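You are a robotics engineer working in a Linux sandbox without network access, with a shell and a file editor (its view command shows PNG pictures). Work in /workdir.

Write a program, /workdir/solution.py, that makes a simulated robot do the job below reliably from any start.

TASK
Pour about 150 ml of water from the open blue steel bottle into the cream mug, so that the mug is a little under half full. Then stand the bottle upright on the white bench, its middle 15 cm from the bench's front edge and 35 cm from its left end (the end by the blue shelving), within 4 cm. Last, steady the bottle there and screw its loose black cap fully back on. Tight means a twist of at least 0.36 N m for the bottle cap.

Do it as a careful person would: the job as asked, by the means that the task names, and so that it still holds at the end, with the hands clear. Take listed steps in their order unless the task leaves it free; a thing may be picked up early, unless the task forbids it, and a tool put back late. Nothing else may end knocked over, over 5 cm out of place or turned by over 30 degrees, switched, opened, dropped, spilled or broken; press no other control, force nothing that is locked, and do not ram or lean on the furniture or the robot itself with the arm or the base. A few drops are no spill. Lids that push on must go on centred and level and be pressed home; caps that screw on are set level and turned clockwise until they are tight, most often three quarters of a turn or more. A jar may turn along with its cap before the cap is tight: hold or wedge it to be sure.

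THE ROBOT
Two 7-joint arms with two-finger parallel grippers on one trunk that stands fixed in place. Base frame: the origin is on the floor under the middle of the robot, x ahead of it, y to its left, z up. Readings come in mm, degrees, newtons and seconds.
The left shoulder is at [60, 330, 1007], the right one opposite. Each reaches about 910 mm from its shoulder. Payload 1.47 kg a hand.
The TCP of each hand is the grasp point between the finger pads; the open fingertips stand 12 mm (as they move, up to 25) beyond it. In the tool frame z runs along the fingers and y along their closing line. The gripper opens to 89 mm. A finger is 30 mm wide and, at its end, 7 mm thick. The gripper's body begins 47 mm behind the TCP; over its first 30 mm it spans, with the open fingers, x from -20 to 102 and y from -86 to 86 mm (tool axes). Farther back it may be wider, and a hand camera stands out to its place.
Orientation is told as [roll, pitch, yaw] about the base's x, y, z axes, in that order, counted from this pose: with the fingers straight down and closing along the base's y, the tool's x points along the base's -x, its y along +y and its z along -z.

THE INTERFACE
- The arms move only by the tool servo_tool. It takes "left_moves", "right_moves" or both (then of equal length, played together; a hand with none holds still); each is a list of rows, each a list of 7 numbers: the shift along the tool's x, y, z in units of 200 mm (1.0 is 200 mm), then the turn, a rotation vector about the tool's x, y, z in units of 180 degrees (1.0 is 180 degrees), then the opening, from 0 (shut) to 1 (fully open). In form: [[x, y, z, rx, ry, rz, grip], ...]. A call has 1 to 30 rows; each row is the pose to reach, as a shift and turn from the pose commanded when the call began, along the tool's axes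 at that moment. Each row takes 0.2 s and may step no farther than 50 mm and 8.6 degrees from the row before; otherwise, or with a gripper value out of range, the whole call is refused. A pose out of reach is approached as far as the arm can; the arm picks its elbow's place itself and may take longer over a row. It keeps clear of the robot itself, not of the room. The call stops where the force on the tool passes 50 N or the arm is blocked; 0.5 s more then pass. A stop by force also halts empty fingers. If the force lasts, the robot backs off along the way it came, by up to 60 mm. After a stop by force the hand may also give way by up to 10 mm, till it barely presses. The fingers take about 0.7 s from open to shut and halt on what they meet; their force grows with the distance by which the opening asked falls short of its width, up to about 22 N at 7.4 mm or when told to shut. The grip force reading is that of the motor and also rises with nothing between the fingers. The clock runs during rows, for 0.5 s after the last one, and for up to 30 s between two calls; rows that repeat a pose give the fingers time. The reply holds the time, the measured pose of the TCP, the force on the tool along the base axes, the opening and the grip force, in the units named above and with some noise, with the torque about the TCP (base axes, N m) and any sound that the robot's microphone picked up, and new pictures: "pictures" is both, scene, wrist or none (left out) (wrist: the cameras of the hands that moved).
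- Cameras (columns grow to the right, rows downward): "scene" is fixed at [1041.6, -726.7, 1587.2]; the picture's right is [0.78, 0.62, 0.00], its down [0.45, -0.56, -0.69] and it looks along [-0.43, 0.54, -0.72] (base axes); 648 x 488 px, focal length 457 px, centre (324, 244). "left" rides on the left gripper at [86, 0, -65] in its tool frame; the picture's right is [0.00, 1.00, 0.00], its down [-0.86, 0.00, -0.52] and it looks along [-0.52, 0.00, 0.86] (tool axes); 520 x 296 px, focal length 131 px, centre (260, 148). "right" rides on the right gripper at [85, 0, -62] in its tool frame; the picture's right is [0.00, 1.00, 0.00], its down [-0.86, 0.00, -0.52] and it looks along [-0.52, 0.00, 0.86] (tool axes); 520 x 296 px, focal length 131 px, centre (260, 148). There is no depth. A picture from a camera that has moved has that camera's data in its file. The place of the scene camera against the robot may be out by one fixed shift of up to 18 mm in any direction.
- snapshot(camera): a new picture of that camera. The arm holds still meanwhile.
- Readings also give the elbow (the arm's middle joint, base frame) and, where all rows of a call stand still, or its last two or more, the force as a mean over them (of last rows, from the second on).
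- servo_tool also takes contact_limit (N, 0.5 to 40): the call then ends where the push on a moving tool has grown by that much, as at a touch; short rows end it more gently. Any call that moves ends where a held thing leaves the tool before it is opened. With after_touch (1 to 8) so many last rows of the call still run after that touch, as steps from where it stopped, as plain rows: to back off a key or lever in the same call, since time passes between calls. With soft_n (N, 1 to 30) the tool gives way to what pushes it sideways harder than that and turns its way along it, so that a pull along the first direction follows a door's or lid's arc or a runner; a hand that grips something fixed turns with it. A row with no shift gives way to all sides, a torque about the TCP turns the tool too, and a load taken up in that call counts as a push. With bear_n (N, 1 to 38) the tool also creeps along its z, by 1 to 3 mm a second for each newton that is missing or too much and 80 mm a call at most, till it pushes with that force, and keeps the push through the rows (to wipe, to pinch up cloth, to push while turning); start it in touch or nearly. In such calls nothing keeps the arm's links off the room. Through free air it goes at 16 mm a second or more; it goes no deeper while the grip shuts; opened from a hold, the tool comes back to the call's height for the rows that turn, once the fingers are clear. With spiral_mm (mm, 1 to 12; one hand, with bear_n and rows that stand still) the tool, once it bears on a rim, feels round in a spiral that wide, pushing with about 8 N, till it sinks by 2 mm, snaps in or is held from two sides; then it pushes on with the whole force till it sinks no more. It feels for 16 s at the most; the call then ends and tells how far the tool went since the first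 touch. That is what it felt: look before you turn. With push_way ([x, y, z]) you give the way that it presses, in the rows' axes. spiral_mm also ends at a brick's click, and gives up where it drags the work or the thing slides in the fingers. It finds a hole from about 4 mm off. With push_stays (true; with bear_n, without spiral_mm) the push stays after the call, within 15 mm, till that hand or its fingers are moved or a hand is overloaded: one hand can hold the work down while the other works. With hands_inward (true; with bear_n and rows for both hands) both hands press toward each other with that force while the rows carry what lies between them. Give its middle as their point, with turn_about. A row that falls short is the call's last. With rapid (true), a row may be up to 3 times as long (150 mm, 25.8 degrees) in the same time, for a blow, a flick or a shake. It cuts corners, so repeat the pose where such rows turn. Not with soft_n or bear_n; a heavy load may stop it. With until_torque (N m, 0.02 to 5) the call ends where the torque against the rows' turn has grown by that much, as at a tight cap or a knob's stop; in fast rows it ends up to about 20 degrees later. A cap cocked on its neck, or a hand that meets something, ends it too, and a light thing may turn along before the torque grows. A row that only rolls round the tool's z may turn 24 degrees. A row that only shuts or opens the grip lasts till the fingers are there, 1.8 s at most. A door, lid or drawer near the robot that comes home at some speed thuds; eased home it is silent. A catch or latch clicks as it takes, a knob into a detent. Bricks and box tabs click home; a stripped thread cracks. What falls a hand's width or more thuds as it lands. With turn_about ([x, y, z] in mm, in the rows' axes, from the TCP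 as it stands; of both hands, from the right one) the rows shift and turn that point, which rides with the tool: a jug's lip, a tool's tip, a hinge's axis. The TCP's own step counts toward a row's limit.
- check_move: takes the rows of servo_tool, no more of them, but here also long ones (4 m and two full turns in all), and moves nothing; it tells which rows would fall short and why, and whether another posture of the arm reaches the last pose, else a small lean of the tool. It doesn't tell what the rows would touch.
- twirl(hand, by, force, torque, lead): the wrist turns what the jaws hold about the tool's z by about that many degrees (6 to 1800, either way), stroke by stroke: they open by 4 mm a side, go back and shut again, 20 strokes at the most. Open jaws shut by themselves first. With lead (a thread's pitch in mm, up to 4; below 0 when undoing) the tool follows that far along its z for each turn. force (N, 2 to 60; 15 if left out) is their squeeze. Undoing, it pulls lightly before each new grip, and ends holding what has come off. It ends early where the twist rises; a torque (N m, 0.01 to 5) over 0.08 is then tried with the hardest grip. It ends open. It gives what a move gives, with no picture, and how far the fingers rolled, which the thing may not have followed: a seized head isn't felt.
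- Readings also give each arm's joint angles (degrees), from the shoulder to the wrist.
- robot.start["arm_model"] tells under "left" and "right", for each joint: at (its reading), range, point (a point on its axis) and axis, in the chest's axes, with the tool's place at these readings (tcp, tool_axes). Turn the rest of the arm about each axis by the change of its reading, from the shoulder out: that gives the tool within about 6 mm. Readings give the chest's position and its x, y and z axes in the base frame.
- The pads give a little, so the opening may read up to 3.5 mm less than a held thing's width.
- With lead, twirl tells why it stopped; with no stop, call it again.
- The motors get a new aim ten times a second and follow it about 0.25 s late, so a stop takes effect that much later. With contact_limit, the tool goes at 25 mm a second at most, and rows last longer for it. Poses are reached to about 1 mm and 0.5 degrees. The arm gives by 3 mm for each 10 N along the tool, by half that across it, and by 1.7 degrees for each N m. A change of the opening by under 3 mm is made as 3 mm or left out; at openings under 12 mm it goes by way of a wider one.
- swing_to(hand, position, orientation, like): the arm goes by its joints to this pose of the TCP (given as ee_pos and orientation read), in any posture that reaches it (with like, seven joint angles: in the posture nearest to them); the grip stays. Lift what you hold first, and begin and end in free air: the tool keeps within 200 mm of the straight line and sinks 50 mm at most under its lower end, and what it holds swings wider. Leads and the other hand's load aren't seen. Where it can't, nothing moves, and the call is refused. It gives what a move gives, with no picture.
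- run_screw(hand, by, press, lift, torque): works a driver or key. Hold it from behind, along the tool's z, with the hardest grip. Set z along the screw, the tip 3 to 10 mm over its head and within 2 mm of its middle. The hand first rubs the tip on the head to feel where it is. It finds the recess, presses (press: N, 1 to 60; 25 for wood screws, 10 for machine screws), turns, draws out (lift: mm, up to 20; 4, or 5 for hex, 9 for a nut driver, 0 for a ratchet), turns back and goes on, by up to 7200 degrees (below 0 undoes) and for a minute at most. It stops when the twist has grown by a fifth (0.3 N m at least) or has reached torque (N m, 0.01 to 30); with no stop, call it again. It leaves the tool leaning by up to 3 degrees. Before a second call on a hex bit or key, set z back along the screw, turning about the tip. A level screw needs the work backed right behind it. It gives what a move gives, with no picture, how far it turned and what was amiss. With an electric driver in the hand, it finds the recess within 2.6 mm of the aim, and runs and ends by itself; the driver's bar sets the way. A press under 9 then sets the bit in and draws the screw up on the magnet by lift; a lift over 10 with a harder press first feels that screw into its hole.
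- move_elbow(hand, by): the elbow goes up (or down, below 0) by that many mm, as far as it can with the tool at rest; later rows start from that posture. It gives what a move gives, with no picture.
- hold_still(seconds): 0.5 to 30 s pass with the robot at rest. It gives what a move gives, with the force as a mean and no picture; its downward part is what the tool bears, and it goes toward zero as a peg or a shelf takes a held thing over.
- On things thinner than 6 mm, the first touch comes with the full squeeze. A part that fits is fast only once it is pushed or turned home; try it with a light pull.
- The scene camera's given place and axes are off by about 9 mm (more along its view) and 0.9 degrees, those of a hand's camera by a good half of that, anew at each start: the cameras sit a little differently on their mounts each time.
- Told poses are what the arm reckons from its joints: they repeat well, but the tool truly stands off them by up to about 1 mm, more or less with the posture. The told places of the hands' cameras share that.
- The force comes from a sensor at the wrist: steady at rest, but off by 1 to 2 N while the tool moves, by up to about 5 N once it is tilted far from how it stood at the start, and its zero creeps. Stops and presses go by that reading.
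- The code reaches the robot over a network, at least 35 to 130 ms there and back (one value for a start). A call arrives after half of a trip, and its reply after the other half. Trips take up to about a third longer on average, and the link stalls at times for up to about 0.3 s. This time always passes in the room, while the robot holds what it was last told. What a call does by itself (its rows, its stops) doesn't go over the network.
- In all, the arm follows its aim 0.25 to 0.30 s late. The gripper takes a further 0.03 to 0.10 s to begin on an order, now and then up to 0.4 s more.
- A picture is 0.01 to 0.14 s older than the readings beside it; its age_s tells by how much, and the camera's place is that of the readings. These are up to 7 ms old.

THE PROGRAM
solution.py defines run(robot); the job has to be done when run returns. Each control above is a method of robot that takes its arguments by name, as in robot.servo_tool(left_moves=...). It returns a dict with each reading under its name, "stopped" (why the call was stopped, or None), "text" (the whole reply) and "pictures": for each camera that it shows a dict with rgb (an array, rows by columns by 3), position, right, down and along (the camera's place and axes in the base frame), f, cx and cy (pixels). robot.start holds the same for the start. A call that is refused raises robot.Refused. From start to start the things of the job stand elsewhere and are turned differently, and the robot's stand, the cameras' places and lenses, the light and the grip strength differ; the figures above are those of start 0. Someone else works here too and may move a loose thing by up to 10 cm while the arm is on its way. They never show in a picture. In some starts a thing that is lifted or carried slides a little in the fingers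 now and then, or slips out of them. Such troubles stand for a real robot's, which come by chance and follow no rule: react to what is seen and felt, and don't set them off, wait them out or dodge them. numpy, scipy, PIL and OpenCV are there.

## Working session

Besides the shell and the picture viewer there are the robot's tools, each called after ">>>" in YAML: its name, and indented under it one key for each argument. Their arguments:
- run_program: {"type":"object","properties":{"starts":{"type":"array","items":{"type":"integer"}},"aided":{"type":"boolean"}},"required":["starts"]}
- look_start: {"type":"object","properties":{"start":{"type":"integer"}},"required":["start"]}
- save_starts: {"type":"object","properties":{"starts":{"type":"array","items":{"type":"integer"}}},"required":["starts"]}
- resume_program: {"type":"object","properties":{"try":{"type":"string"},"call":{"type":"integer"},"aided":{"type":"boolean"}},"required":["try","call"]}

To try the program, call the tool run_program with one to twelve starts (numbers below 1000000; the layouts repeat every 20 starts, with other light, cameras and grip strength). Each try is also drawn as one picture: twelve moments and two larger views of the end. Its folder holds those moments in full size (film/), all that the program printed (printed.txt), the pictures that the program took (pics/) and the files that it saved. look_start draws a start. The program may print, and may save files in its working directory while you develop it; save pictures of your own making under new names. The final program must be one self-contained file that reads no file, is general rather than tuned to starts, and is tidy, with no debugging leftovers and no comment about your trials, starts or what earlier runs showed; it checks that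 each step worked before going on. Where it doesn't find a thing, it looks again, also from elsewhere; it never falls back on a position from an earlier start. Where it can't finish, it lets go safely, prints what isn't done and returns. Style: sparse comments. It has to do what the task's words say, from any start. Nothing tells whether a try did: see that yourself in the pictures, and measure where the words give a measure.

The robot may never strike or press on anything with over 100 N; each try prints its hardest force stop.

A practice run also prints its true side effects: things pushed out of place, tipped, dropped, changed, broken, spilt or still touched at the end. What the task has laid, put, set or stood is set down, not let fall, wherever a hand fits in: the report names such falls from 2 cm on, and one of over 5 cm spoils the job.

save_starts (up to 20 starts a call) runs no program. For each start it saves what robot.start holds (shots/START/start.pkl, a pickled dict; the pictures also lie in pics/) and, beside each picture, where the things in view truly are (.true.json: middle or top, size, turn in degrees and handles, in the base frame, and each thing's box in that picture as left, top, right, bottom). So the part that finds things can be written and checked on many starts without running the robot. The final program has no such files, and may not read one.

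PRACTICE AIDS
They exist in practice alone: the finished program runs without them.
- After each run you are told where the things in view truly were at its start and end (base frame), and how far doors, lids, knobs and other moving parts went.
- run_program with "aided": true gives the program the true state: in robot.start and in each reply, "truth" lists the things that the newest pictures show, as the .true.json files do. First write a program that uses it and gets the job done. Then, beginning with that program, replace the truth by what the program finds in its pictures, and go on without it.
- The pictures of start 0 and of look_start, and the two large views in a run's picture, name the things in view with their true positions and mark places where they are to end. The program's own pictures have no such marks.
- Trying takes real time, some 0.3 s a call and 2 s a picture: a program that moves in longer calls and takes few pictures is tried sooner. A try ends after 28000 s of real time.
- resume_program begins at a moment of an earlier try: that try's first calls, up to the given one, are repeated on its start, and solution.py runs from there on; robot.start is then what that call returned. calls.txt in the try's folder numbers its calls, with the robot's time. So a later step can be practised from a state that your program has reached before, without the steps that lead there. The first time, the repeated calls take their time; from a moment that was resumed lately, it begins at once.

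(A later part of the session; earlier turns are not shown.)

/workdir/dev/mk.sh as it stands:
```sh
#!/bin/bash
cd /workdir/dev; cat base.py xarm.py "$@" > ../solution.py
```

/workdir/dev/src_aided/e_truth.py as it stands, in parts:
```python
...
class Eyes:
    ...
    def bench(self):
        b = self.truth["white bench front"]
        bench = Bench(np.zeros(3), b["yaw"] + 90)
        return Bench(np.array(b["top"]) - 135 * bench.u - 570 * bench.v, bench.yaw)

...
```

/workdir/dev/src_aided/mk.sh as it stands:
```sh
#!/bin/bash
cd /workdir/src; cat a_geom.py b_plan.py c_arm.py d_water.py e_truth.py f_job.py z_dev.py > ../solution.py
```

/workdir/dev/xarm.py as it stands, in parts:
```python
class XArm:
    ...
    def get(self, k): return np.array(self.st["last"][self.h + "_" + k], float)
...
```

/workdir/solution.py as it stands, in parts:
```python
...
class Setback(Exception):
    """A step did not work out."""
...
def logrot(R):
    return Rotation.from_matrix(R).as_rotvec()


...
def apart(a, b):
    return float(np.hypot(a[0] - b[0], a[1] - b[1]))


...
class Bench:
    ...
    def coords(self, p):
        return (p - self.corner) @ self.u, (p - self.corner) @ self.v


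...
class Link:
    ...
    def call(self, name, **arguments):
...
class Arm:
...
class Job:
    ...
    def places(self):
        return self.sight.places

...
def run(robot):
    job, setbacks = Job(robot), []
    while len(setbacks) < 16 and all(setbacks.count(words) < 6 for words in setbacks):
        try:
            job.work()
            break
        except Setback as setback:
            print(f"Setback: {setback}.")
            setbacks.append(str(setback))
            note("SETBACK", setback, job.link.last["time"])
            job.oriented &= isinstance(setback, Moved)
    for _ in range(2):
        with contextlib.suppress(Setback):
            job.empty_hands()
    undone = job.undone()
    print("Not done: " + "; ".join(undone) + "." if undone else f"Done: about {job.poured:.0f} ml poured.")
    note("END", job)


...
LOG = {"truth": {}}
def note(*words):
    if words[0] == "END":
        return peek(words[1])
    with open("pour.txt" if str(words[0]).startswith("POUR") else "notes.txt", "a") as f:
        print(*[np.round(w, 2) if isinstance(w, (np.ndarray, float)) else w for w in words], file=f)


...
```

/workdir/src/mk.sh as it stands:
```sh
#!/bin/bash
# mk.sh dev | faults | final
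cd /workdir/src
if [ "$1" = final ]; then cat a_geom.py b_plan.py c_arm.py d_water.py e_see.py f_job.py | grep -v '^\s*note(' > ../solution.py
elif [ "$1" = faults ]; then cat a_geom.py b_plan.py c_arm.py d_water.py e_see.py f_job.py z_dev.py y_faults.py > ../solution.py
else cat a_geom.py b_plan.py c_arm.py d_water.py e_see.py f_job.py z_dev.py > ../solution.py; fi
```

```bash
cd /workdir; grep -vE "swung|water|held \[|   find (bottle|mug)" runs/027_start5004/notes.txt | sed -n 1,200p | cut -c1-200 | grep -n "" | sed -n 8,75p; grep -n "left the tool" -B8 -A3 runs/027_start5004/trace.txt | cut -c1-220; grep -n "left the tool" -B8 -A3 runs/027_start5002/trace.txt | cut -c1-220
```

```text
8:   find cap 1 [629.88  31.29 760.01] 80 100 100 True
9:   costs [('left', 0.95), ('right', 1.47)]
10:take left 0.95 2.91 [  23.94   25.15   20.39   96.73 -122.38   56.56  126.96]
11:   find cap 1 [621.31  52.43 760.  ] 72 97 67 True
12:weight 4.81 [4.33, 4.22, 4.3] -0.53
13:to mug 0.63 1.0 3.34 [ 672.34  -61.53 1007.87]
14:   find cap 1 [621.37  51.93 760.01] 80 100 100 True
15:   gauged 124.31 [119.75 120.11] 74.86
16:   gauged 147.86 [145.79 146.74] 82.86
17:poured 146.74 fill 342.12 rate 3.93 191.8
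18:to stand 0.05 29.46 [706.42 153.98 919.8 ]
19:SETBACK the bottle slid in the fingers 194.8
20:to stand 0.06 14.81 [708.05 -41.99 928.42]
21:down [702.88 -42.61 758.48] 202.1
22:tour left 5
23:tour right 5
24:bench [551.93 501.49 760.  ] 0.0 100 [0.26 0.27 0.03]
25:   find cap 12 [621.1   50.4  760.09] 94 100 1000 True
26:   find cap 1 [621.45  51.95 760.01] 80 100 100 True
27:   costs [('left', 0.35), ('right', 0.35)]
28:take right 0.35 -35.97 [  25.87   39.58   38.19   83.18 -109.74  102.82  114.59]
29:   find cap 1 [621.1   51.46 760.  ] 62 83 63 True
30:weight 3.4 [3.42, 3.42, 3.39] 0.01
31:to stand 0.06 -8.13 [700.12 151.76 912.65]
32:SETBACK the bottle slid in the fingers 291.4
33:down [705.66  45.38 763.4 ] 292.8
34:tour left 5
35:tour right 5
36:bench [551.78 501.49 760.  ] 0.01 100 [0.24 0.3  0.02]
37:   find cap 12 [621.26  50.37 760.08] 85 99 1196 True
38:   find cap 1 [621.56  52.11 760.01] 68 99 100 True
39:   costs [('left', 0.22), ('right', 0.35)]
40:take left 0.22 35.38 [ 67.18  36.08 -21.99  82.5  -81.03  79.39 116.31]
41:   find cap 1 [621.53  52.08 760.01] 69 99 100 True
42:weight 3.39 [2.76, 2.68, 2.81] -0.64
43:to stand 0.05 44.47 [700.66 150.35 913.48]
44:   find cap 1 [704.71 177.79 760.  ] 61 49 91 False
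45:down [702.21 151.61 759.85] 392.2
46:   costs [('left', 1.13)]
47:cap left 1.13 [36.46 -1.24 -9.83 96.5  -0.22 84.73 46.65] 90.0
48:   find cap 1 [621.39  52.05 760.01] 80 100 100 True
49:   find cap 1 [621.64  49.67 760.  ] 80 100 100 True
50:   find cap 1 [621.12  50.21 760.01] 79 100 100 True
51:   find cap 1 [621.24  50.04 759.97] 75 100 100 True
52:   held cap [-0.16 -0.   26.54] 69
53:   inside -1.5882908 -1.6206282 -1.6834502
54:steady 0.37 -8.11 [  25.02   44.74   49.     82.08 -126.01   86.61  111.11]
55:neck 0.18 -154.92 [[ 24.26  46.08 -19.27  47.9   13.76  87.74  35.16]]
56:SETBACK the left arm was stopped: stopped in row 8 (left hand): the held thing left the tool; the commanded pose is now the measured one 462.9
57:tour left 5
58:tour right 5
59:bench [551.99 500.8  760.  ] -0.02 98 [0.24 0.29 0.03]
60:   find cap 12 [777.43  15.98 760.12] 68 68 1000 False
61:tour left 5
62:tour right 4
63:bench [552.22 502.23 760.  ] -0.01 97 [0.17 0.17 0.02]
64:   find cap 23 [783.24  12.86 760.13] 57 61 1457 False
65:tour left 5
66:tour right 5
67:bench [551.97 502.39 760.  ] -0.01 98 [0.15 0.15 0.02]
68:   find cap 35 [782.79  15.49 760.39] 56 58 2098 False
69:SETBACK the cap was not found 604.0
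70:tour left 5
71:tour right 5
72:bench [551.78 502.71 760.  ] 0.0 100 [0.24 0.28 0.03]
73:   find cap 12 [776.69  15.84 760.11] 69 67 900 False
74:tour left 5
75:tour right 4
357-hold_still {'seconds': 0.5} 453.4 ('l', [602.5, 390.8, 1101.7], [0.1, -0.1, 0.1], 45.1) ('r', [649.4, 160.4, 852.0], [0.0, 0.1, 0.1], 88.9)  
358-snapshot {'camera': 'right'} None ('l', None, None, None) ('r', None, None, None)  
359-servo_tool {'contact_limit': 6} 455.3 ('l', [602.5, 390.8, 1101.7], [0.2, 0.0, -0.1], 45.1) ('r', [676.0, 156.9, 852.0], [-0.1, 0.0, 0.0], 88.9)  
360-hold_still {'seconds': 0.5} 456.4 ('l', [602.5, 390.8, 1101.7], [0.1, -0.1, -0.3], 45.1) ('r', [675.7, 157.0, 851.8], [-0.1, -0.1, 0.2], 88.9)  
361-snapshot {'camera': 'right'} None ('l', None, None, None) ('r', None, None, None)  
362-servo_tool {'contact_limit': 6} 458.2 ('l', [602.5, 390.9, 1101.7], [0.2, 0.0, -0.2], 45.1) ('r', [701.8, 152.8, 851.5], [0.0, 0.0, 0.1], 88.9)  
363-hold_still {'seconds': 0.5} 459.3 ('l', [602.5, 390.8, 1101.7], [0.0, -0.1, -0.1], 45.1) ('r', [701.7, 152.7, 851.8], [0.0, 0.2, 0.2], 88.9)  
364-servo_tool {} 460.5 ('l', [602.5, 390.8, 1101.7], [0.1, 0.1, -0.2], 45.1) ('r', [701.8, 152.7, 851.7], [-0.2, 0.1, 0.0], 73.3)  
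365:servo_tool {} 462.9 ('l', [632.5, 247.4, 1055.5], [-0.1, -0.1, 0.0], 0.0) ('r', [701.8, 152.7, 851.8], [-0.1, 0.0, 0.2], 73.3) stopped in row 8 (left hand): the held thing left the tool; the commanded pose is now the
366-servo_tool {} 464.5 ('l', [632.4, 247.6, 1055.9], [-0.1, -0.1, 0.2], 66.0) ('r', [701.8, 152.7, 851.8], [0.0, 0.1, 0.3], 73.3)  
367-servo_tool {} 465.3 ('l', [632.4, 247.6, 1055.9], [0.0, 0.1, 0.1], 66.0) ('r', [701.8, 152.7, 851.8], [0.1, 0.3, 0.2], 73.3)  
368-servo_tool {} 467.1 ('l', [534.9, 261.4, 1099.4], [0.1, 0.0, 0.2], 66.0) ('r', [701.8, 152.7, 851.8], [0.0, 0.0, 0.1], 73.3)  
204-swing_to {'hand': 'right'} 260.5 ('l', [571.0, 440.7, 1100.4], [-0.6, 0.4, 0.4], 45.6) ('r', [543.7, 207.2, 1100.4], [0.6, 0.5, -1.1], 88.8)  
205-servo_tool {} 261.4 ('l', [571.0, 440.6, 1100.3], [-0.5, 0.4, 0.7], 45.6) ('r', [543.8, 206.9, 1099.4], [0.5, 0.6, -1.0], 88.8)  
206-snapshot {'camera': 'scene'} None ('l', None, None, None) ('r', None, None, None)  
207-snapshot {'camera': 'right'} None ('l', None, None, None) ('r', None, None, None)  
208-swing_to {'hand': 'right'} 264.3 ('l', [571.0, 440.7, 1100.4], [-0.5, 0.3, 0.0], 45.6) ('r', [584.8, -38.7, 1189.6], [-0.8, 0.6, -0.9], 88.8)  
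209-swing_to {'hand': 'right'} 266.0 ('l', [571.0, 440.0, 1100.2], [-0.7, 0.7, 0.4], 45.6) ('r', [488.6, -323.7, 1251.9], [-1.6, 0.4, -0.6], 88.8)  
210-swing_to {'hand': 'right'} 268.3 ('l', [570.7, 440.7, 1100.4], [-0.7, 0.4, 0.5], 45.6) ('r', [360.2, -450.0, 1176.8], [0.0, -0.3, -0.2], 88.8)  
211-servo_tool {} 269.3 ('l', [570.7, 440.7, 1100.4], [-0.7, 0.5, 0.5], 45.6) ('r', [359.5, -449.8, 1176.8], [-0.2, -0.4, -0.2], 88.8)  
212:servo_tool {} 271.1 ('l', [532.0, 347.8, 1051.9], [-0.9, 0.5, 0.3], 34.4) ('r', [359.5, -449.8, 1176.7], [-0.2, -0.3, -0.2], 88.8) stopped in row 6 (left hand): the held thing left the tool; the commanded pose is now
213-servo_tool {} 272.8 ('l', [531.8, 347.8, 1051.6], [-0.6, 0.5, 0.1], 67.2) ('r', [359.6, -449.8, 1176.7], [0.0, -0.2, -0.4], 88.8)  
214-servo_tool {} 273.6 ('l', [531.8, 347.8, 1051.6], [-0.8, 0.6, 0.4], 67.2) ('r', [359.6, -449.8, 1176.7], [0.0, -0.3, -0.4], 88.8)  
215-servo_tool {} 274.9 ('l', [531.5, 347.2, 1101.0], [-0.3, 0.5, 0.5], 67.2) ('r', [359.6, -449.8, 1176.7], [0.0, -0.2, -0.3], 88.8)  
```

View /workdir/runs/027_start5004/film.png

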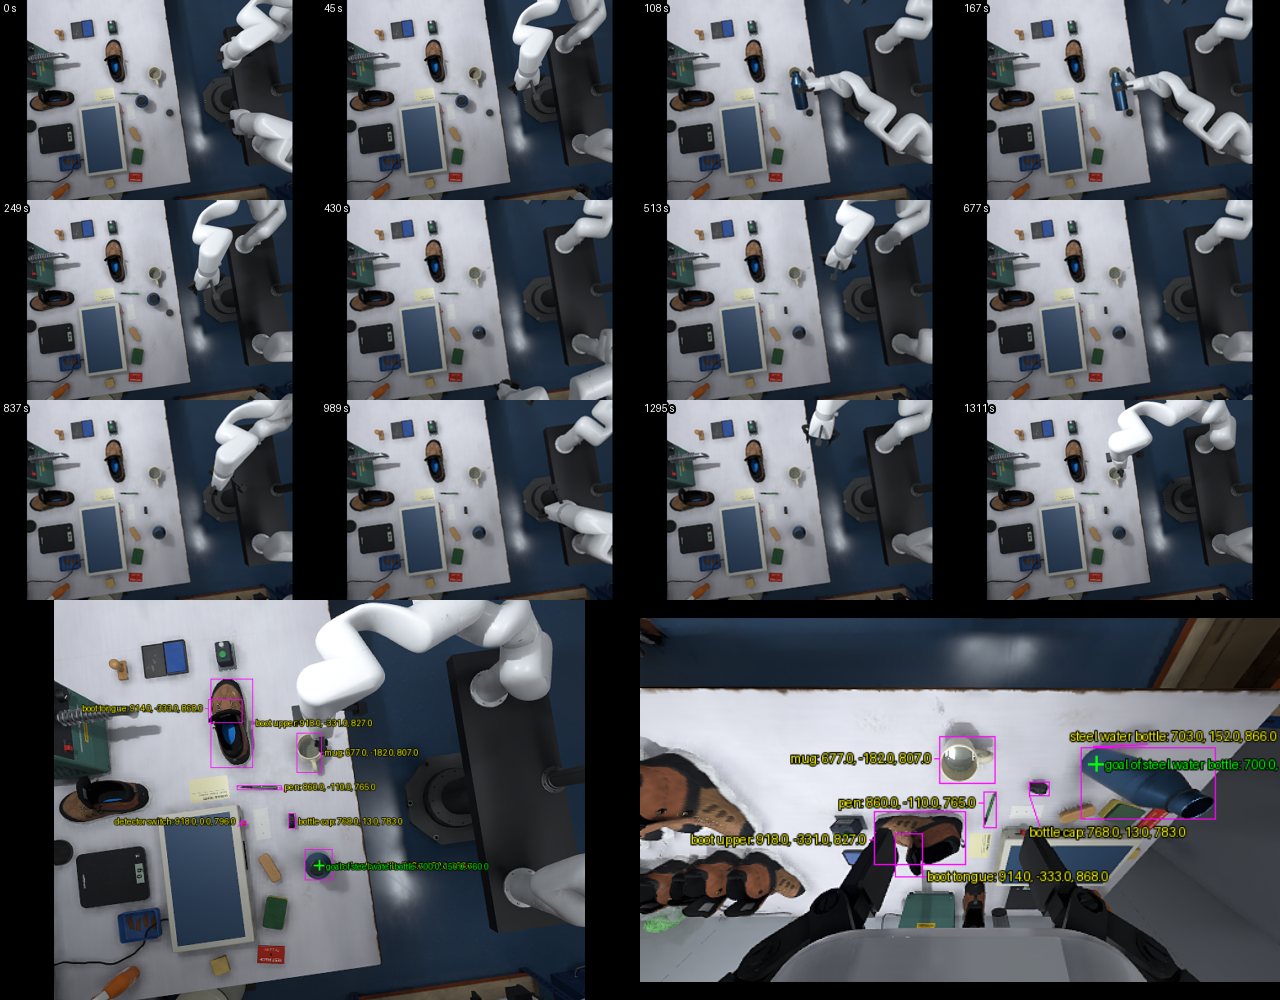

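```bash
cd /workdir/src; sed -n 1,308p e_see.py
```

```text
# ---------------------------------------------------------------- pictures

def ramp(x, zero, one):
    return np.clip((x - zero) / (one - zero), 0, 1)


class Camera:
    """A camera's colour cast, and how it truly sits against its told place: a shift and a turn in its own axes."""
    DOUBT = np.array([4.0, 4.0, 9.0, 0.5, 0.5, 0.5])

    def __init__(self, free_rows):
        self.mount, self.free_rows, self.calibrated, self.casts = np.zeros(6), free_rows, False, []

    def balance(self, rgb):
        """The picture with the bench, its commonest bright colour, as 1 in all channels."""
        pixels = rgb[::3, ::3].reshape(-1, 3)
        clean = pixels[pixels.max(axis=1) < 250] + 1
        pale = np.log(clean[clean.min(axis=1) >= 0.6 * np.percentile(clean.min(axis=1), 95)])
        pale -= pale.mean(axis=1, keepdims=True)
        tint = np.median(pale, axis=0)
        for width in (0.06, 0.04, 0.03):
            tint = np.average(pale, axis=0, weights=1 / (1 + np.sum((pale - tint) ** 2, axis=1) / width ** 2) ** 3)
        self.casts.append(np.exp(tint))
        cast = np.median(self.casts, axis=0)
        rgb = np.minimum(rgb / cast, 255 / cast.max())
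        return (rgb / np.percentile(rgb.min(axis=2), 92)).astype(np.float32)

    def calibrate(self, views):
        """From pictures of an open hand's camera, taken at several places."""
        self.calibrated = self.match_features(views) > 80
        for view in views:
            view.aim()
        self.match_fingers([view.uncovered() for view in views])
        for view in views:
            view.aim()

    def match_features(self, views):
        """Find the mount at which the rays to the same feature meet; returns for how many they do."""
        pairs = []
        for (a, rays_a, keys_a), (b, rays_b, keys_b) in itertools.combinations([(v, *v.features()) for v in views], 2):
            if min(len(keys_a), len(keys_b)) < 10 or np.linalg.norm(a.eye - b.eye) < 30:
                continue
            cost = 1 - keys_a @ keys_b.T
            best, two = cost.argmin(axis=1), np.partition(cost, 1, axis=1)
            good = (cost.argmin(axis=0)[best] == np.arange(len(best))) & (two[:, 0] < 0.7 * two[:, 1])
            pairs.append((a, rays_a[good], b, rays_b[best[good]]))

        def misses(mount):
            out = [np.zeros(0)]
            for a, rays_a, b, rays_b in pairs:
                (eye_a, A), (eye_b, B) = a.pose(mount), b.pose(mount)
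                base = unit(eye_b - eye_a)
                line_a, line_b = np.cross(base, rays_b @ B.T) @ A, np.cross(rays_a @ A.T, base) @ B
                size = np.sqrt(np.sum(line_a[:, :2] ** 2 + line_b[:, :2] ** 2, axis=1))
                out.append(np.sum(rays_a * line_a, axis=1) / size * a.f)
            return np.concatenate(out)

        near = np.abs(misses(self.mount)) < 8
        for scale in (5, 1.2):
            self.mount = least_squares(lambda m: np.r_[misses(m)[near] / 0.35, m / self.DOUBT], self.mount,
                                       loss="cauchy", f_scale=scale).x
        return int(np.sum(np.abs(misses(self.mount)) < 1))

    def match_fingers(self, views):
        """Shift the mount so that the open fingers' edges show where they are."""
        x, y, z = 15.7, FULL_GAP / 2 - 0.1, 10.0
        lines = np.array([((1.4 - x, y, -27), (1.4 - x, y, z - 5), -Y), ((-10, y, z), (12, y, z), -Y),
                          ((x, y + 2.5, z), (x, y + 5.5, z), UP), ((x, y + 7, z - 3), (x, y + 7, -5), Y)])
        starts, ends, outward = np.concatenate([lines, lines * (1, -1, 1)]).repeat(10, axis=0).swapaxes(0, 1)
        points = starts + (ends - starts) * np.tile(np.linspace(0, 1, 10), 8)[:, None]
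        p, R = views[0].tool
        normals = unit(np.cross(ends - starts, points - (views[0].eye - p) @ R))
        normals *= np.sign(np.sum(normals * outward, axis=1))[:, None]

        def model(shift, view):
            place, axes = view.tool
            return (points + shift) @ axes.T + place, normals @ axes.T, np.linalg.norm(ends - starts, axis=1) / 5, normals

        fit = Fit("finger", views, model, (3, 3, 3), (6, 3, 2))
        note("fingers", fit.x, round(100 * fit.support), self.mount)
        if fit.support > 0.25:
            self.mount[:3] -= R @ fit.x @ views[0].told[1]


class View:
    """One picture: its geometry, how much each pixel looks like each thing, and where the room is hidden."""

    def __init__(self, picture, camera, robot_balls, tool=None):
        self.camera, self.robot_balls, self.tool, self.f = camera, robot_balls, tool, picture["f"]
        self.centre = np.array([picture["cx"], picture["cy"]]) - 0.5
        self.told = (np.array(picture["position"], float),
                     np.column_stack([picture["right"], picture["down"], picture["along"]]))
        self.raw = np.asarray(picture["rgb"], np.uint8)
        self.rgb = camera.balance(cv2.GaussianBlur(self.raw.astype(np.float32), (0, 0), 0.7))
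        red, green, blue = np.moveaxis(np.log(self.rgb + 0.04), 2, 0)
        light, warm = self.light, self.warm = (red + green + blue) / 3, red - blue
        fresh, grey = green - (red + blue) / 2, ramp(np.abs(warm), 0.16, 0.08)
        self.likeness = {
            "bench": grey * ramp(light, -0.85, -0.55),
            "cap": grey * ramp(light, -0.55, -0.85),
            "finger": ramp(light, -0.7, -1.1),
            "bottle": np.maximum(ramp(warm, -0.12, -0.3), ramp(light, -2.2, -2.6) * ramp(warm, 0.0, -0.15)),
            "mug": ramp(warm, 0.05, 0.14) * ramp(warm, 0.5, 0.38) * ramp(light, -1.5, -1.1) * ramp(fresh, 0.0, 0.03),
        }
        self.contrast = {"bench": light, "cap": -light, "finger": -light, "bottle": -0.6 * red - warm, "mug": 3 * warm}
        self.aim()

    def shade(self, name):
        """A linear mix of the colours that drops at the thing's edge."""
        mixes = {"bench": (1, 1, 1), "bottle": (-1, 0, 0.3), "mug": (0.5, 0.5, -1)}
        return self.rgb @ np.float32(mixes.get(name, (-1, -1, -1)))

    def pose(self, mount):
        eye, axes = self.told
        return eye + axes @ mount[:3], axes @ rotvec(np.radians(mount[3:]))

    def aim(self):
        """Take over the camera's mount, and work out the depth at which each pixel meets the robot."""
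        self.eye, self.axes = self.pose(self.camera.mount)
        self.cover = self.uncovered().behind(self.robot_balls).cover
        self.cover[int(self.camera.free_rows * len(self.cover)):] = 0

    def uncovered(self):
        view = copy.copy(self)
        view.cover = np.full(self.raw.shape[:2], 1e4, np.float32)
        return view

    def behind(self, balls):
        """This view without what the balls hide."""
        view = copy.copy(self)
        rays = self.rays(np.mgrid[:self.raw.shape[1], :self.raw.shape[0]].T).astype(np.float32)
        lengths = np.linalg.norm(rays, axis=2)
        view.cover = self.cover.copy()
        for centre, radius in zip((balls[:, :3] - self.eye) @ self.axes, balls[:, 3]):
            if centre[2] > -radius and centre @ centre > (radius + 8) ** 2:
                along = rays @ centre.astype(np.float32) / lengths
                hit = along > math.sqrt(centre @ centre - radius ** 2)
                view.cover[hit] = np.minimum(view.cover[hit], (along[hit] - radius) / lengths[hit])
        return view

    def rays(self, pixels):
        flat = (pixels - self.centre) / self.f
        return np.concatenate([flat, np.ones_like(flat[..., :1])], axis=-1)

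    def project(self, points):
        local = (points - self.eye) @ self.axes
        return local[..., :2] / np.maximum(local[..., 2:], 1.0) * self.f + self.centre, local[..., 2]

    @staticmethod
    def sample(layer, pixels):
        flat = np.clip(pixels, -9, 9999).astype(np.float32).reshape(-1, pixels.shape[-2], 2)
        parts = [cv2.remap(layer, flat[i:i + 30000], None, cv2.INTER_LINEAR) for i in range(0, len(flat), 30000)]
        return np.concatenate(parts).reshape(pixels.shape[:-1])

    def shows(self, pixels, depth):
        inside = np.all((pixels > 1) & (pixels < np.array(self.raw.shape[1::-1]) - 2), axis=-1)
        return inside & (depth > 10) & (self.sample(self.cover, pixels) > depth)

    def features(self):
        """Rays and descriptors of features, found in the picture as it would look from straight above."""
        size, mm = 640, 1.8
        ahead = self.eye + self.axes[:, 2] * (self.eye[2] - BENCH_Z) / max(-self.axes[2, 2], 0.7)
        corner = at_height(ahead, BENCH_Z) - (size * mm / 2, size * mm / 2, 0)

        def on_bench(at):
            return corner + mm * (at[..., :1] * Y + at[..., 1:] * X)

        pixels, depth = self.project(on_bench(np.mgrid[:size, :size].T))
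        grey = cv2.remap(cv2.cvtColor(self.raw, cv2.COLOR_RGB2GRAY), pixels.astype(np.float32), None, cv2.INTER_CUBIC)
        mask = cv2.erode(self.shows(pixels, depth).astype(np.uint8), np.ones((13, 13)))
        sift = cv2.SIFT_create(1500, contrastThreshold=0.02, enable_precise_upscale=True)
        points, keys = sift.detectAndCompute(grey, mask)
        if keys is None:
            return np.zeros((0, 3)), np.zeros((0, 128))
        rays = self.rays(self.project(on_bench(np.array([point.pt for point in points])))[0])
        return rays, np.sqrt(keys / keys.sum(axis=1, keepdims=True))


# ---------------------------------------------------------------- finding things

class Shape:
    """A round thing, by the heights and radii of its profile."""

    def __init__(self, name, profile, least_score, least_support):
        self.name, self.least_score, self.least_support = name, least_score, least_support
        self.z, self.r = np.array(profile, float).T
        self.slope = np.diff(self.r) / np.diff(self.z)
        self.convex = np.r_[True, np.diff(self.slope) < 0, True]

    def balls(self, foot, frame=np.eye(3)):
        z = np.arange(min(self.r[0] / 2, self.z[-1] / 2), self.z[-1], 22.0)
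        return np.c_[foot + z[:, None] * frame[:, 2], np.interp(z, self.z, self.r) + 3]

    def outline(self, eye, count):
        """Points of the outline seen from eye, in the thing's frame; their outward normals; the mm each stands for."""
        away, height = np.hypot(eye[..., :1], eye[..., 1:2]) + 1e-6, eye[..., 2:]
        seen = np.arccos(np.clip((self.r[:-1] + self.slope * (height - self.z[:-1])) / away, -1, 1))
        seen = np.concatenate([np.pi * (height < 0), seen, np.pi * (height > self.z[-1])], axis=-1)
        angle, z, r = np.repeat(seen, 2, axis=-1)[..., 1:-1], np.repeat(self.z, 2), np.repeat(self.r, 2)
        length = np.hypot(np.diff(z), np.diff(r)) + np.abs(np.diff(angle)) * r[1:]
        length[..., ::2] *= self.convex
        length[..., 1::2] *= np.sin(seen[..., 1:-1]) > 1e-3
        shares = (np.arange(count) + 0.5) / count

        def spread(corners):
            values = corners[..., :-1, None] + np.diff(corners)[..., None] * shares
            return np.tile(values.reshape(values.shape[:-2] + (-1,)), 2)

        angle, z, r = spread(angle), spread(z), spread(r)
        around = np.arctan2(eye[..., 1:2], eye[..., :1]) + angle * np.repeat((1, -1), len(z) // 2)
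        radial = np.stack([np.cos(around), np.sin(around), np.zeros_like(around)], axis=-1)
        rise = -(away * np.cos(angle) - r) * np.where(height > z, 1, -1)
        normals = unit(np.abs(height - z)[..., None] * radial + (rise[..., None] + 1e-9) * UP)
        return r[:, None] * radial + z[:, None] * UP, normals, np.tile(np.repeat(length, count, axis=-1), 2) / count

    def match(self, views, feet, frame=np.eye(3), margin=7.0):
        """For each place, how well the pictures show the thing's colour just inside its outline and not outside."""
        total, weight = np.zeros((2, len(feet)))
        for view in views:
            points, normals, length = self.outline((view.eye - feet) @ frame, 3)
            points, normals = points @ frame.T + feet[:, None], normals @ frame.T
            (inner, depth), (outer, _) = view.project(points - margin * normals), view.project(points + margin * normals)
            share = length / (length.sum(axis=1, keepdims=True) + 1) * view.shows(inner, depth) * view.shows(outer, depth)
            share *= ramp(np.linalg.norm(outer - inner, axis=-1), 0.5, 3.0)
            layer = view.likeness[self.name]
            total += np.sum(share * (view.sample(layer, inner) - view.sample(layer, outer)), axis=1)
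            weight += share.sum(axis=1)
        return total / (weight + 0.25)


def edges(view, name, points, normals, reach):
    """Search the picture along each normal for the thing's edge: its offset in mm, its clarity and the mm per pixel."""
    pixels, depth = view.project(points)
    step = view.project(points + normals)[0] - pixels
    mm = 1 / (np.linalg.norm(step, axis=1) + 1e-6)
    span = float(np.clip(np.median(reach / mm), 2.5, 25))
    offsets = np.arange(-math.ceil(span) - 2.5, math.ceil(span) + 2.6, 0.5)
    line = pixels[:, None] + offsets[:, None] * (step * mm[:, None])[:, None]
    shade, like = view.sample(view.shade(name), line), view.sample(view.likeness[name], line)
    drop = (shade[:, :-2] - shade[:, 2:])[:, 4:-4].clip(0)
    contrast = view.sample(view.contrast[name], line)
    score = (contrast[:, 3:-7] - contrast[:, 7:-3]).clip(0) * like[:, :-10] * (1 - 0.6 * like[:, 10:])
    offsets = offsets[5:-5]
    best = np.argmax(score * np.exp(-0.5 * (offsets / span) ** 2), axis=1)
    found = offsets[best]
    for _ in range(3):
        window = np.exp(-0.5 * (offsets - found[:, None]) ** 2) * (drop ** 2 + 1e-9)
        found = window @ offsets / window.sum(axis=1)
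    visible = view.shows(line[:, 3], depth) & view.shows(line[:, -4], depth) & view.shows(pixels[:, None], depth[:, None])[:, 0]
    clarity = ramp(score[np.arange(len(best)), best], 0.08, 0.3)
    return found * mm, clarity, mm, visible


class Fit:
    """Moves a model till its edges lie on those in the pictures.

    model(x, view) gives points, normals, lengths and each point's motion along its normal with x.
    """

    def __init__(self, name, views, model, doubt, reaches):
        self.x, doubt = np.zeros(len(doubt)), np.array(doubt, float)
        for reach in reaches:
            rows = []
            for view in views:
                points, normals, length, slopes = model(self.x, view)
                offset, clarity, mm, visible = edges(view, name, points, normals, reach)
                rows.append(np.c_[offset, clarity, mm, length, slopes][visible])
                whole = length.sum()
            rows = np.vstack(rows)
            (offset, clarity, mm, length), slopes = rows[:, :4].T, rows[:, 4:]
            step = np.zeros_like(self.x)
            for blur in np.linspace(reach / 2, 0, 6):
                miss = (offset - slopes @ step) / (0.6 * mm + 0.3 + blur)
                weight = clarity * np.minimum(length / mm / 6, 1) / (1 + miss ** 2) ** 2 / (0.5 * mm + 0.3) ** 2
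                information = slopes.T * weight @ slopes + np.diag(doubt ** -2)
                step = np.linalg.solve(information, slopes.T * weight @ offset - self.x / doubt ** 2)
            self.x = self.x + step
        self.doubt = np.sqrt(np.diag(np.linalg.inv(information)))
        self.seen = length.sum() / whole
        self.support = float(length @ (clarity * (np.abs(miss) < 2)) / (length.sum() + 1e-6))


def fit_thing(shape, views, foot, frame, doubt, reaches, pivot=0.0):
    """The thing's foot and frame; doubt holds how far it may be shifted along, and turned about, the frame's axes."""
    def pose(x):
        axes = frame @ rotvec(np.radians([*x[3:], 0]))
        return foot + frame @ x[:3] + pivot * (frame - axes)[:, 2], axes

    def model(x, view):
        origin, axes = pose(x)
        points, normals, length = shape.outline((view.eye - origin) @ axes, 14)
        slopes = np.c_[normals, np.radians(np.cross(points - pivot * UP, normals)[:, :2])]
        keep = length > 0.02
        return points[keep] @ axes.T + origin, normals[keep] @ axes.T, length[keep], slopes[keep]

    fit = Fit(shape.name, views, model, doubt, reaches)
    fit.foot, fit.frame = pose(fit.x)
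    return fit


SHAPES = {shape.name: shape for shape in (
    Shape("bottle", ((0, 36.5), (155, 37.5), (190.5, 19.6), (BOTTLE_H, 19.6)), 0.27, 0.45),
    Shape("mug", ((0, MUG_R), (MUG_H, MUG_R)), 0.3, 0.1),
    Shape("cap", ((0, 22.2), (CAP_H, 22.2)), 0.42, 0.75))}
```

```bash
cd /workdir/src; sed -n 355,410p e_see.py; sed -n 430,500p e_see.py; sed -n 1,108p b_plan.py; cat ../dev/see.py; cat x_flip.py
```

```text
        feet = bench.point(*np.meshgrid(np.arange(10.0, 390.0, 10.0), np.arange(10.0, 1250.0, 10.0))).reshape(-1, 3)
    else:
        feet = near + np.insert(np.mgrid[-140:141:7, -140:141:7].T.reshape(-1, 2), 2, 0, axis=1)
        feet = feet[(np.min(bench.coords(feet), axis=0) > 0) | (expected(feet) > 0)]
    scores = shape.match(views, feet) + 0.15 * expected(feet)
    fit = fit_thing(shape, views, feet[scores.argmax()], np.eye(3), (15, 15, 0.5, 0.05, 0.05), (12, 6, 4))
    fit.score = float(shape.match(views, fit.foot[None], margin=5.0)[0])
    evidence, lenience = min(fit.score / shape.least_score, fit.support / shape.least_support), expected(fit.foot)
    fit.found = evidence > 1 - 0.5 * lenience and fit.seen > 0.5 - 0.4 * lenience
    return fit


def held_bottle(view):
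    """The bottle's foot in the tool frame and its lean in degrees, from the dark ring on its neck and its outline."""
    p, R = view.tool
    frame, heights = R @ Hold.FRAME, np.arange(70.0, 200.0, 0.5)

    def warmth(radius, z):
        points = radius * heading(np.linspace(-45, 45, 9)) + (z - heights)[:, None, None] * UP
        return view.sample(view.warm, view.project(points @ frame.T + p)[0]).mean(axis=1)

    scores = warmth(23, 194) - np.maximum(warmth(19.6, 200.5), warmth(23.5, 185.5))
    height = heights[scores.argmax()]
    fit = fit_thing(SHAPES["bottle"], [view], p - height * frame[:, 2], frame, (3, 0.7, 2, 0.7, 1.5), (4, 3, 2, 1.5), height)
    grip = (fit.foot + height * fit.frame[:, 2] - p) @ R
    fit.found = scores.max() > 0.15 and fit.support > 0.3
    fit.score, fit.grip_foot, fit.lean = scores.max(), grip * (1, 0, 1) - height * X, np.hypot(*fit.x[3:])
    return fit


def held_cap(view, foot, doubt):
    """The cap's lower middle in the tool frame, near where it was thought to be."""
    p, R = view.tool
    fit = fit_thing(SHAPES["cap"], [view], p + R @ foot, R @ np.diag([1, -1, -1]), (*doubt, 0.3, 1), (6, 3, 2))
    note("   held cap", (fit.foot - p) @ R, round(100 * fit.support))
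    return (fit.foot - p) @ R if fit.support > 0.5 else foot


def upside_down(view, foot):
    """Whether the cap's dark inner wall shows where its top should."""
    around = heading(bearing(foot - view.eye) + np.linspace(-40, 40, 9))
    wall, floor, side = (np.median(view.sample(view.light, view.project(foot + radius * around + z * UP)[0]))
                         for radius, z in ((20, 8), (13, 3), (-22, 9)))
    note("   inside", wall, floor, side)
    return wall < -2.3 and wall < max(floor, side) - 0.9


def find_neck(view, foot):
    """The middle of the bottle's mouth, in a picture from close above."""
    fit = fit_thing(SHAPES["bottle"], [view], foot, np.eye(3), (5, 5, 0.3, 0.4, 0.4), (6, 4, 3, 2, 1.5), 92)
    note("   neck", fit.x, round(100 * fit.support), round(100 * fit.seen))
    if fit.support < 0.3:
        raise Setback("the bottle's neck is not in sight")
    return fit.foot + BOTTLE_H * fit.frame[:, 2]




class Sight:
    """Where the bench is and where the things stand on it, kept up from the cameras."""

    def __init__(self, link, arms):
        self.link, self.arms = link, dict(zip(HANDS, arms))
        self.cameras = {"left": Camera(0.84), "right": Camera(0.84), "scene": Camera(1.0)}
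        self.bench, self.places = None, {}

    def look(self, camera):
        picture = self.link.call("snapshot", camera=camera)["pictures"][camera]
        balls, arm = np.vstack([arm.balls() for arm in self.arms.values()]), self.arms.get(camera)
        return View(picture, self.cameras[camera], balls, arm and (arm.p, arm.R))

    def find(self, name, views, near=None):
        for other, place in self.places.items():
            if other != name:
                views = [view.behind(SHAPES[other].balls(place)) for view in views]
        fit = find_thing(SHAPES[name], views, self.bench, near)
        note("   find", name, len(views), fit.foot, round(100 * fit.score), round(100 * fit.support), round(100 * fit.seen), fit.found)
        return fit

    def take_in(self, views, names):
        """Find the bench and the things afresh; returns the names of what is missing."""
        for hand in HANDS:
            camera = self.cameras[hand]
            own = [view for view in views if view.camera is camera]
            if not camera.calibrated and len(own) > 2:
                camera.calibrate(own)
        if not all(self.cameras[hand].calibrated for hand in HANDS):
            return ["bench"]
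        bench, fit = find_bench(views)
        note("bench", bench.corner, bench.yaw, round(100 * fit.support), fit.doubt)
        if fit.support < 0.6 or fit.doubt[:2].max() > 4:
            return ["bench"]
        self.bench, self.places = bench, {}
        for name in names:
            fit = self.find(name, views)
            if fit.found:
                self.places[name] = at_height(fit.foot, BENCH_Z)
        return [name for name in names if name not in self.places]

    def follow(self, name, view, within):
        """Bring a thing's place up to date; it must be in sight and not have moved far."""
        fit = self.find(name, [view], self.places[name])
        if not fit.found:
            raise Setback(f"the {name} is not in sight")
        shift, self.places[name] = apart(fit.foot, self.places[name]), at_height(fit.foot, BENCH_Z)
        if shift > within:
            self.cameras["scene"].calibrated = False
            raise Moved(f"the {name} has moved")

    def watch(self):
        """Check on the mug and the cap with the fixed camera, whose first sight of them calibrates it."""
        view = self.look("scene")
        fits = {name: self.find(name, [view], self.places[name]) for name in ("mug", "cap") if name in self.places}
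        shifts = {name: at_height(fit.foot - self.places[name], 0) for name, fit in fits.items()
                  if fit.found and fit.score > 0.5 and fit.seen > 0.6}
        if not view.camera.calibrated:
            if shifts and np.ptp(list(shifts.values()), axis=0).max() < 25:
                view.camera.mount[:3] -= np.mean(list(shifts.values()), axis=0) @ view.axes
                view.camera.calibrated = True
            return
        for name, shift in shifts.items():
            if np.linalg.norm(shift) > 20:
                self.places[name] = self.places[name] + shift
                raise Moved(f"the {name} has moved")

# ---------------------------------------------------------------- planning

def shortfall(value, good, least):
    """A cost that is 0 from good on, grows to 1 at least and is endless below that."""
    return np.where(value < least, np.inf, np.clip((good - value) / (good - least), 0, 1) ** 2)


class Routes:
    """Many possible motions of one arm, played through together, each with its cost, choices and named poses."""

    def __init__(self, kin, q, cost=None, notes=None):
        self.kin, self.q = kin, np.atleast_2d(q)
        self.cost = np.zeros(len(self.q)) if cost is None else cost
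        self.notes = notes or {}

    def __getitem__(self, key):
        return self.notes[key]

    def pose(self, name):
        return self[name + " place"], self[name + " axes"]

    def pick(self, index):
        return Routes(self.kin, self.q[index], self.cost[index], {k: v[index] for k, v in self.notes.items()})

    def best(self, count=None):
        order = np.argsort(self.cost)[:count]
        order = order[np.isfinite(self.cost[order])]
        if not len(order):
            raise NoWay("there is no safe way for the arm")
        return self.pick(order)

    def choice(self):
        """The cheapest route alone."""
        routes = self.best(1)
        routes.cost, routes.notes = routes.cost[0], {k: v[0] for k, v in routes.notes.items()}
        return routes

    def branch(self, **options):
        combos = np.array(list(itertools.product(*options.values())), float)
        routes = self.pick(np.repeat(np.arange(len(self.q)), len(combos)))
        routes.notes.update(zip(options, np.tile(combos, (len(self.q), 1)).T))
        return routes

    def mark(self, name, p, R):
        count = len(self.q)
        self.notes[name + " place"] = np.broadcast_to(p, (count, 3))
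        self.notes[name + " axes"] = np.broadcast_to(R, (count, 3, 3))

    def strain(self, q, room, load):
        p, R, links = self.kin.links(q)
        margin = np.minimum(q - self.kin.low, self.kin.high - q).min(axis=1)
        span = np.linalg.norm(links[:, 2, :3] - self.kin.point[1], axis=1)
        folded = np.linalg.norm(p - 60 * R[..., 2] - links[:, 0, :3], axis=1)
        return (shortfall(margin, 25, 4) + shortfall(650 - span, 25, 2) + shortfall(folded, 240, 180)
                + shortfall(room.gaps(links[:, 1:]).min(axis=1), 40, 8)
                + shortfall(room.gaps(carried(load, p, R)).min(axis=1), 18, 1))

    def move(self, name, p, R, room, load, steps):
        """A straight move of the tool."""
        self.mark(name, p, R)
        p0, R0, _, _ = self.kin.forward(self.q)
        spin = logrot(R @ R0.swapaxes(1, 2))
        shares = np.arange(1, steps + 1) / steps
        return self.follow([(p0 + s * (p - p0), rotvec(s * spin) @ R0) for s in shares], room, load)

    def follow(self, poses, room, load):
        worst = np.zeros(len(self.q))
        for p, R in poses:
            q, missed = self.kin.solve(self.q, p, R, 3)
            jump = np.abs(q - self.q).max(axis=1)
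            cost = self.strain(q, room, load) + shortfall(50 - jump, 25, 0) + np.where(missed > 2, np.inf, 0)
            self.q, worst = q, np.maximum(worst, cost)
            self.cost = self.cost + jump / 1000
        self.cost = self.cost + worst
        return self.best()

    def enter(self, p, R, room, load):
        """A swing by the joints to the pose, into each kind of posture that reaches it."""
        self.mark("entry", p, R)
        routes = self.branch(upper=(-50, 0, 50), fore=(-150, -90, -30, 0, 30, 90, 150))
        p, R = routes.pose("entry")
        kin, start = self.kin, routes.q
        aim = bearing(p - 200 * R[..., 2] - kin.point[0]) * np.sign(kin.axis[0, 2])
        seed = np.zeros_like(start) + (0, 15, 0, 75, 0, 55, 0)
        seed[:, 0], seed[:, 2], seed[:, 4] = aim - 0.7 * routes["upper"], routes["upper"], routes["fore"]
        seed = np.where(((routes["upper"] == 0) & (routes["fore"] == 0))[:, None], start, seed)
        _, tR, _, axes = kin.forward(seed)
        roll = np.sum(np.cross(tR[..., 1], R[..., 1]) * axes[:, 6], axis=1)
        seed[:, 6] += np.degrees(np.arctan2(roll, np.sum(tR[..., 1] * R[..., 1], axis=1)))
        q, missed = kin.solve(seed, p, R, 16)
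        routes.q = routes.notes["posture"] = wrap(q)
        routes.cost = routes.cost + np.where(missed > 1, np.inf, routes.strain(routes.q, room, load))
        _, lean, twist, _, _, wrist, _ = routes.q.T
        routes.cost += shortfall(82 - np.abs(lean), 24, 0) + shortfall(180 - np.abs(twist), 100, 0)
        routes.cost += shortfall(wrist + 15, 30, 0)
        routes.notes["start"] = start
        routes = routes.best()
        start, sweep = routes["start"], routes.q - routes["start"]
        free = []
        for share in np.arange(10) / 10:
            tp, tR, links = kin.links(start + share * sweep)
            free.append(room.gaps(np.concatenate([links[:, 1:], carried(load, tp, tR)], axis=1), BOTTLE_H))
        least = np.minimum(20, free[0] - 5)
        routes.cost += shortfall(np.min(free, axis=0), least + 45, least).max(axis=1) + np.abs(sweep).max(axis=1) / 600
        return routes.best()


import sys,time,os
from logs import *
import lay
def note(*a): NOTES.append(a)
NOTES=[]
for f in ('a_geom','b_plan','e_see'): exec(open(f'/workdir/src/{f}.py').read())
np.set_printoptions(precision=2,suppress=True,linewidth=200)
NAMES={"bottle": "steel water bottle", "mug": "mug", "cap": "bottle cap"}
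class Run:
    def __init__(s,d):
        s.d=d; s.L=readlog(d); st=s.L[0]['state']; s.name=d.split('/')[-1]
        s.kin={h:Kinematics(st['arm_model'][h],np.array(st['chest position'],float)) for h in HANDS}
        s.cams={h:Camera(1 if h=='scene' else 0.84) for h in HANDS+('scene',)}
    def tool(s,e,h): return np.array(e['state'][h+'_ee_pos']),from_rpy(e['state'][h+'_orientation'])
    def balls(s,e):
        out=[]
        for h in HANDS:
            p,R,links=s.kin[h].links(np.array(e['state'][h+'_joint angles'],float)[None])
            out+=[links[0],carried(hand_balls(e['state'][h+'_finger_gap']),*s.tool(e,h))]
        return np.vstack(out)
    def views(s,tags,hand=None):
        out=[]
        for e in s.L:
            if e['tag'] in tags:
                for h,p in e['pictures'].items():
                    if h==hand or (hand is None and h!='scene'):
                        v=View(p,s.cams[h],s.balls(e),None if h=='scene' else s.tool(e,h)); v.e=e; v.hand=h; out.append(v)
        return out
    def load(s,which=0):
        M=pickle.load(open('/tmp/mounts2.pkl','rb'))
        for h in HANDS:
            if (s.d,h) in M: s.cams[h].mount=M[s.d,h][which]
        return s
def good(pat='01[124]'): return [d for d in runs(pat) if '336' not in d]
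def true_foot(e,n):
    t=e['known'][NAMES[n]]; c=np.array(t['centre'],float)
    if n=='mug': c=c-19*heading(t['yaw'])
    return at_height(c,760)
def true_bench(r):
    c,u,v=lay.bench(r.L[11]['known']); return Bench(c,float(bearing(u)))
def tuned(d):
    r=Run(d).load(1); F=pickle.load(open('/tmp/fing.pkl','rb'))
    for h in HANDS:
        e=[e for e in r.L if e['tag']=='tour' and h in e['pictures']][0]; p,R=r.tool(e,h); pic=e['pictures'][h]
        r.cams[h].mount[:3]-=np.array([pic['right'],pic['down'],pic['along']])@R@(F[d,h]-(0.67,0,-2.03))
    return r
def draw(v,sh,f,reach=2,sc=2,im=None):
    im=cv2.resize(((v.raw/255.)**0.7*255).astype(np.uint8),None,fx=sc,fy=sc,interpolation=cv2.INTER_CUBIC) if im is None else im
    P,N,L=sh.outline((v.eye-f.foot)@f.frame,14); k=L>0.02; P,N=P[k]@f.frame.T+f.foot,N[k]@f.frame.T
    o,c,mm,vis=edges(v,sh.name,P,N,reach)
    for a,b,cc,s in zip(v.project(P)[0],v.project(P+o[:,None]*N)[0],c,vis):
        if np.abs(a).max()>2000: continue
        cv2.circle(im,tuple(((a+.5)*sc-.5).round().astype(int).tolist()),1,(255,0,0) if s else (120,120,120),-1)
        if s and cc>0.3: cv2.circle(im,tuple(((b+.5)*sc-.5).round().astype(int).tolist()),1,(0,255,0),-1)
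    return im
def tuned(d):
    r=Run(d); M=pickle.load(open('/tmp/mounts3.pkl','rb'))
    for h in HANDS: r.cams[h].mount=M[d,h,'tour']
    return r
def logged(d):
    """views with the mounts the run had (for tour pictures: the first calibrated ones)"""
    r=Run(d); m=[e['mounts'] for e in r.L if np.any(e['mounts']['left']!=0)]
    if m:
        for h in HANDS: r.cams[h].mount=m[0][h].copy()
    return r
def gray3(x): return np.repeat((np.clip(x,0,1)*255).astype(np.uint8)[...,None],3,2)


def run(robot):
    job = Job(robot)
    job.survey()
    for flip in (True, False, True):
        globals()["upside_down"] = lambda view, foot: flip
        try:
            arm, plan = job.choose_arm(lambda ways: ways.to_cap([job.places["cap"]], (90,)).choice())
            job.take_cap(arm, plan)
            job.put_cap_down(arm)
        except Moved as e:
            print("moved", e)
        except Setback as e:
            print("setback", e)
            with contextlib.suppress(Setback):
                job.empty_hands()
            job.survey()
        print(flip, round(job.link.last["time"]))
        if "cap" not in job.places:
            break
```

```bash
cd /workdir; cat > src/x_drop.py <<'EOF'


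DROPS = 4
plain_run, plain_servo, plain_survey, plain_init, plain_fetch = run, Arm.servo, Job.survey, Job.__init__, Job.fetch_cap
STATE = {"left": None, "count": 0, "armed": False}
PEEK = False


def init(job, robot):
    plain_init(job, robot)
    job.filled, job.poured = True, 150.0
    STATE["rng"] = np.random.default_rng(int(np.asarray(robot.start["pictures"]["scene"]["rgb"]).sum()))


def fetch(job):
    STATE["left"] = STATE["rng"].uniform(40, 880) if STATE["count"] < DROPS else None
    return plain_fetch(job)


def servo(arm, poses, **options):
    if arm.holds != "cap" or STATE["left"] is None or options:
        return plain_servo(arm, poses, **options)
    p0, R0, last, rows, dropped = arm.p, arm.R, arm.p, [], False
    for p, R in poses:
        STATE["left"] -= np.linalg.norm(p - last)
        last = p
        if STATE["left"] < 0:
            if not dropped:
                print("DROP at", p.round(), end=" ")
                note("DROP", p)
                STATE["count"] += 1
            dropped = (dropped or 0) + 1
            arm.opening = 0.66
        rows.append([*(R0.T @ (p - p0) / 200).tolist(), *(logrot(R0.T @ R) / np.pi).tolist(), arm.opening])
        if dropped == 3:
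            break
    reply = arm.link.call("servo_tool", **{arm.hand + "_moves": rows})
    if dropped:
        STATE["left"], STATE["armed"] = None, True
        raise Setback(f"dropped {STATE['count']}")
    return reply


def survey(job):
    LOG["truth"].pop("bottle cap", None)
    try:
        plain_survey(job)
    finally:
        t = LOG["truth"].get("bottle cap")
        if STATE["armed"]:
            c = t and np.array(t["centre"])
            print("->", t and (np.round(job.sight.bench.coords(c)), round(c[2]), "from bottle", round(apart(c, job.places.get("bottle", X)))), "cap" in job.places)
            STATE["armed"] = False
        note("TRUE cap", t)


Arm.servo, Job.survey, Job.__init__, Job.fetch_cap = servo, survey, init, fetch
EOF
src/mk.sh dev; cat src/x_drop.py >> solution.py; sed -i 's/all(setbacks.count(words) < 6 for words in setbacks)/all(setbacks.count(words) < 2 + 2 * ("upside" in words or "moved" in words) for words in setbacks)/' solution.py; python3 -c "import ast;ast.parse(open('solution.py').read())"
```

```text
(no output)
```

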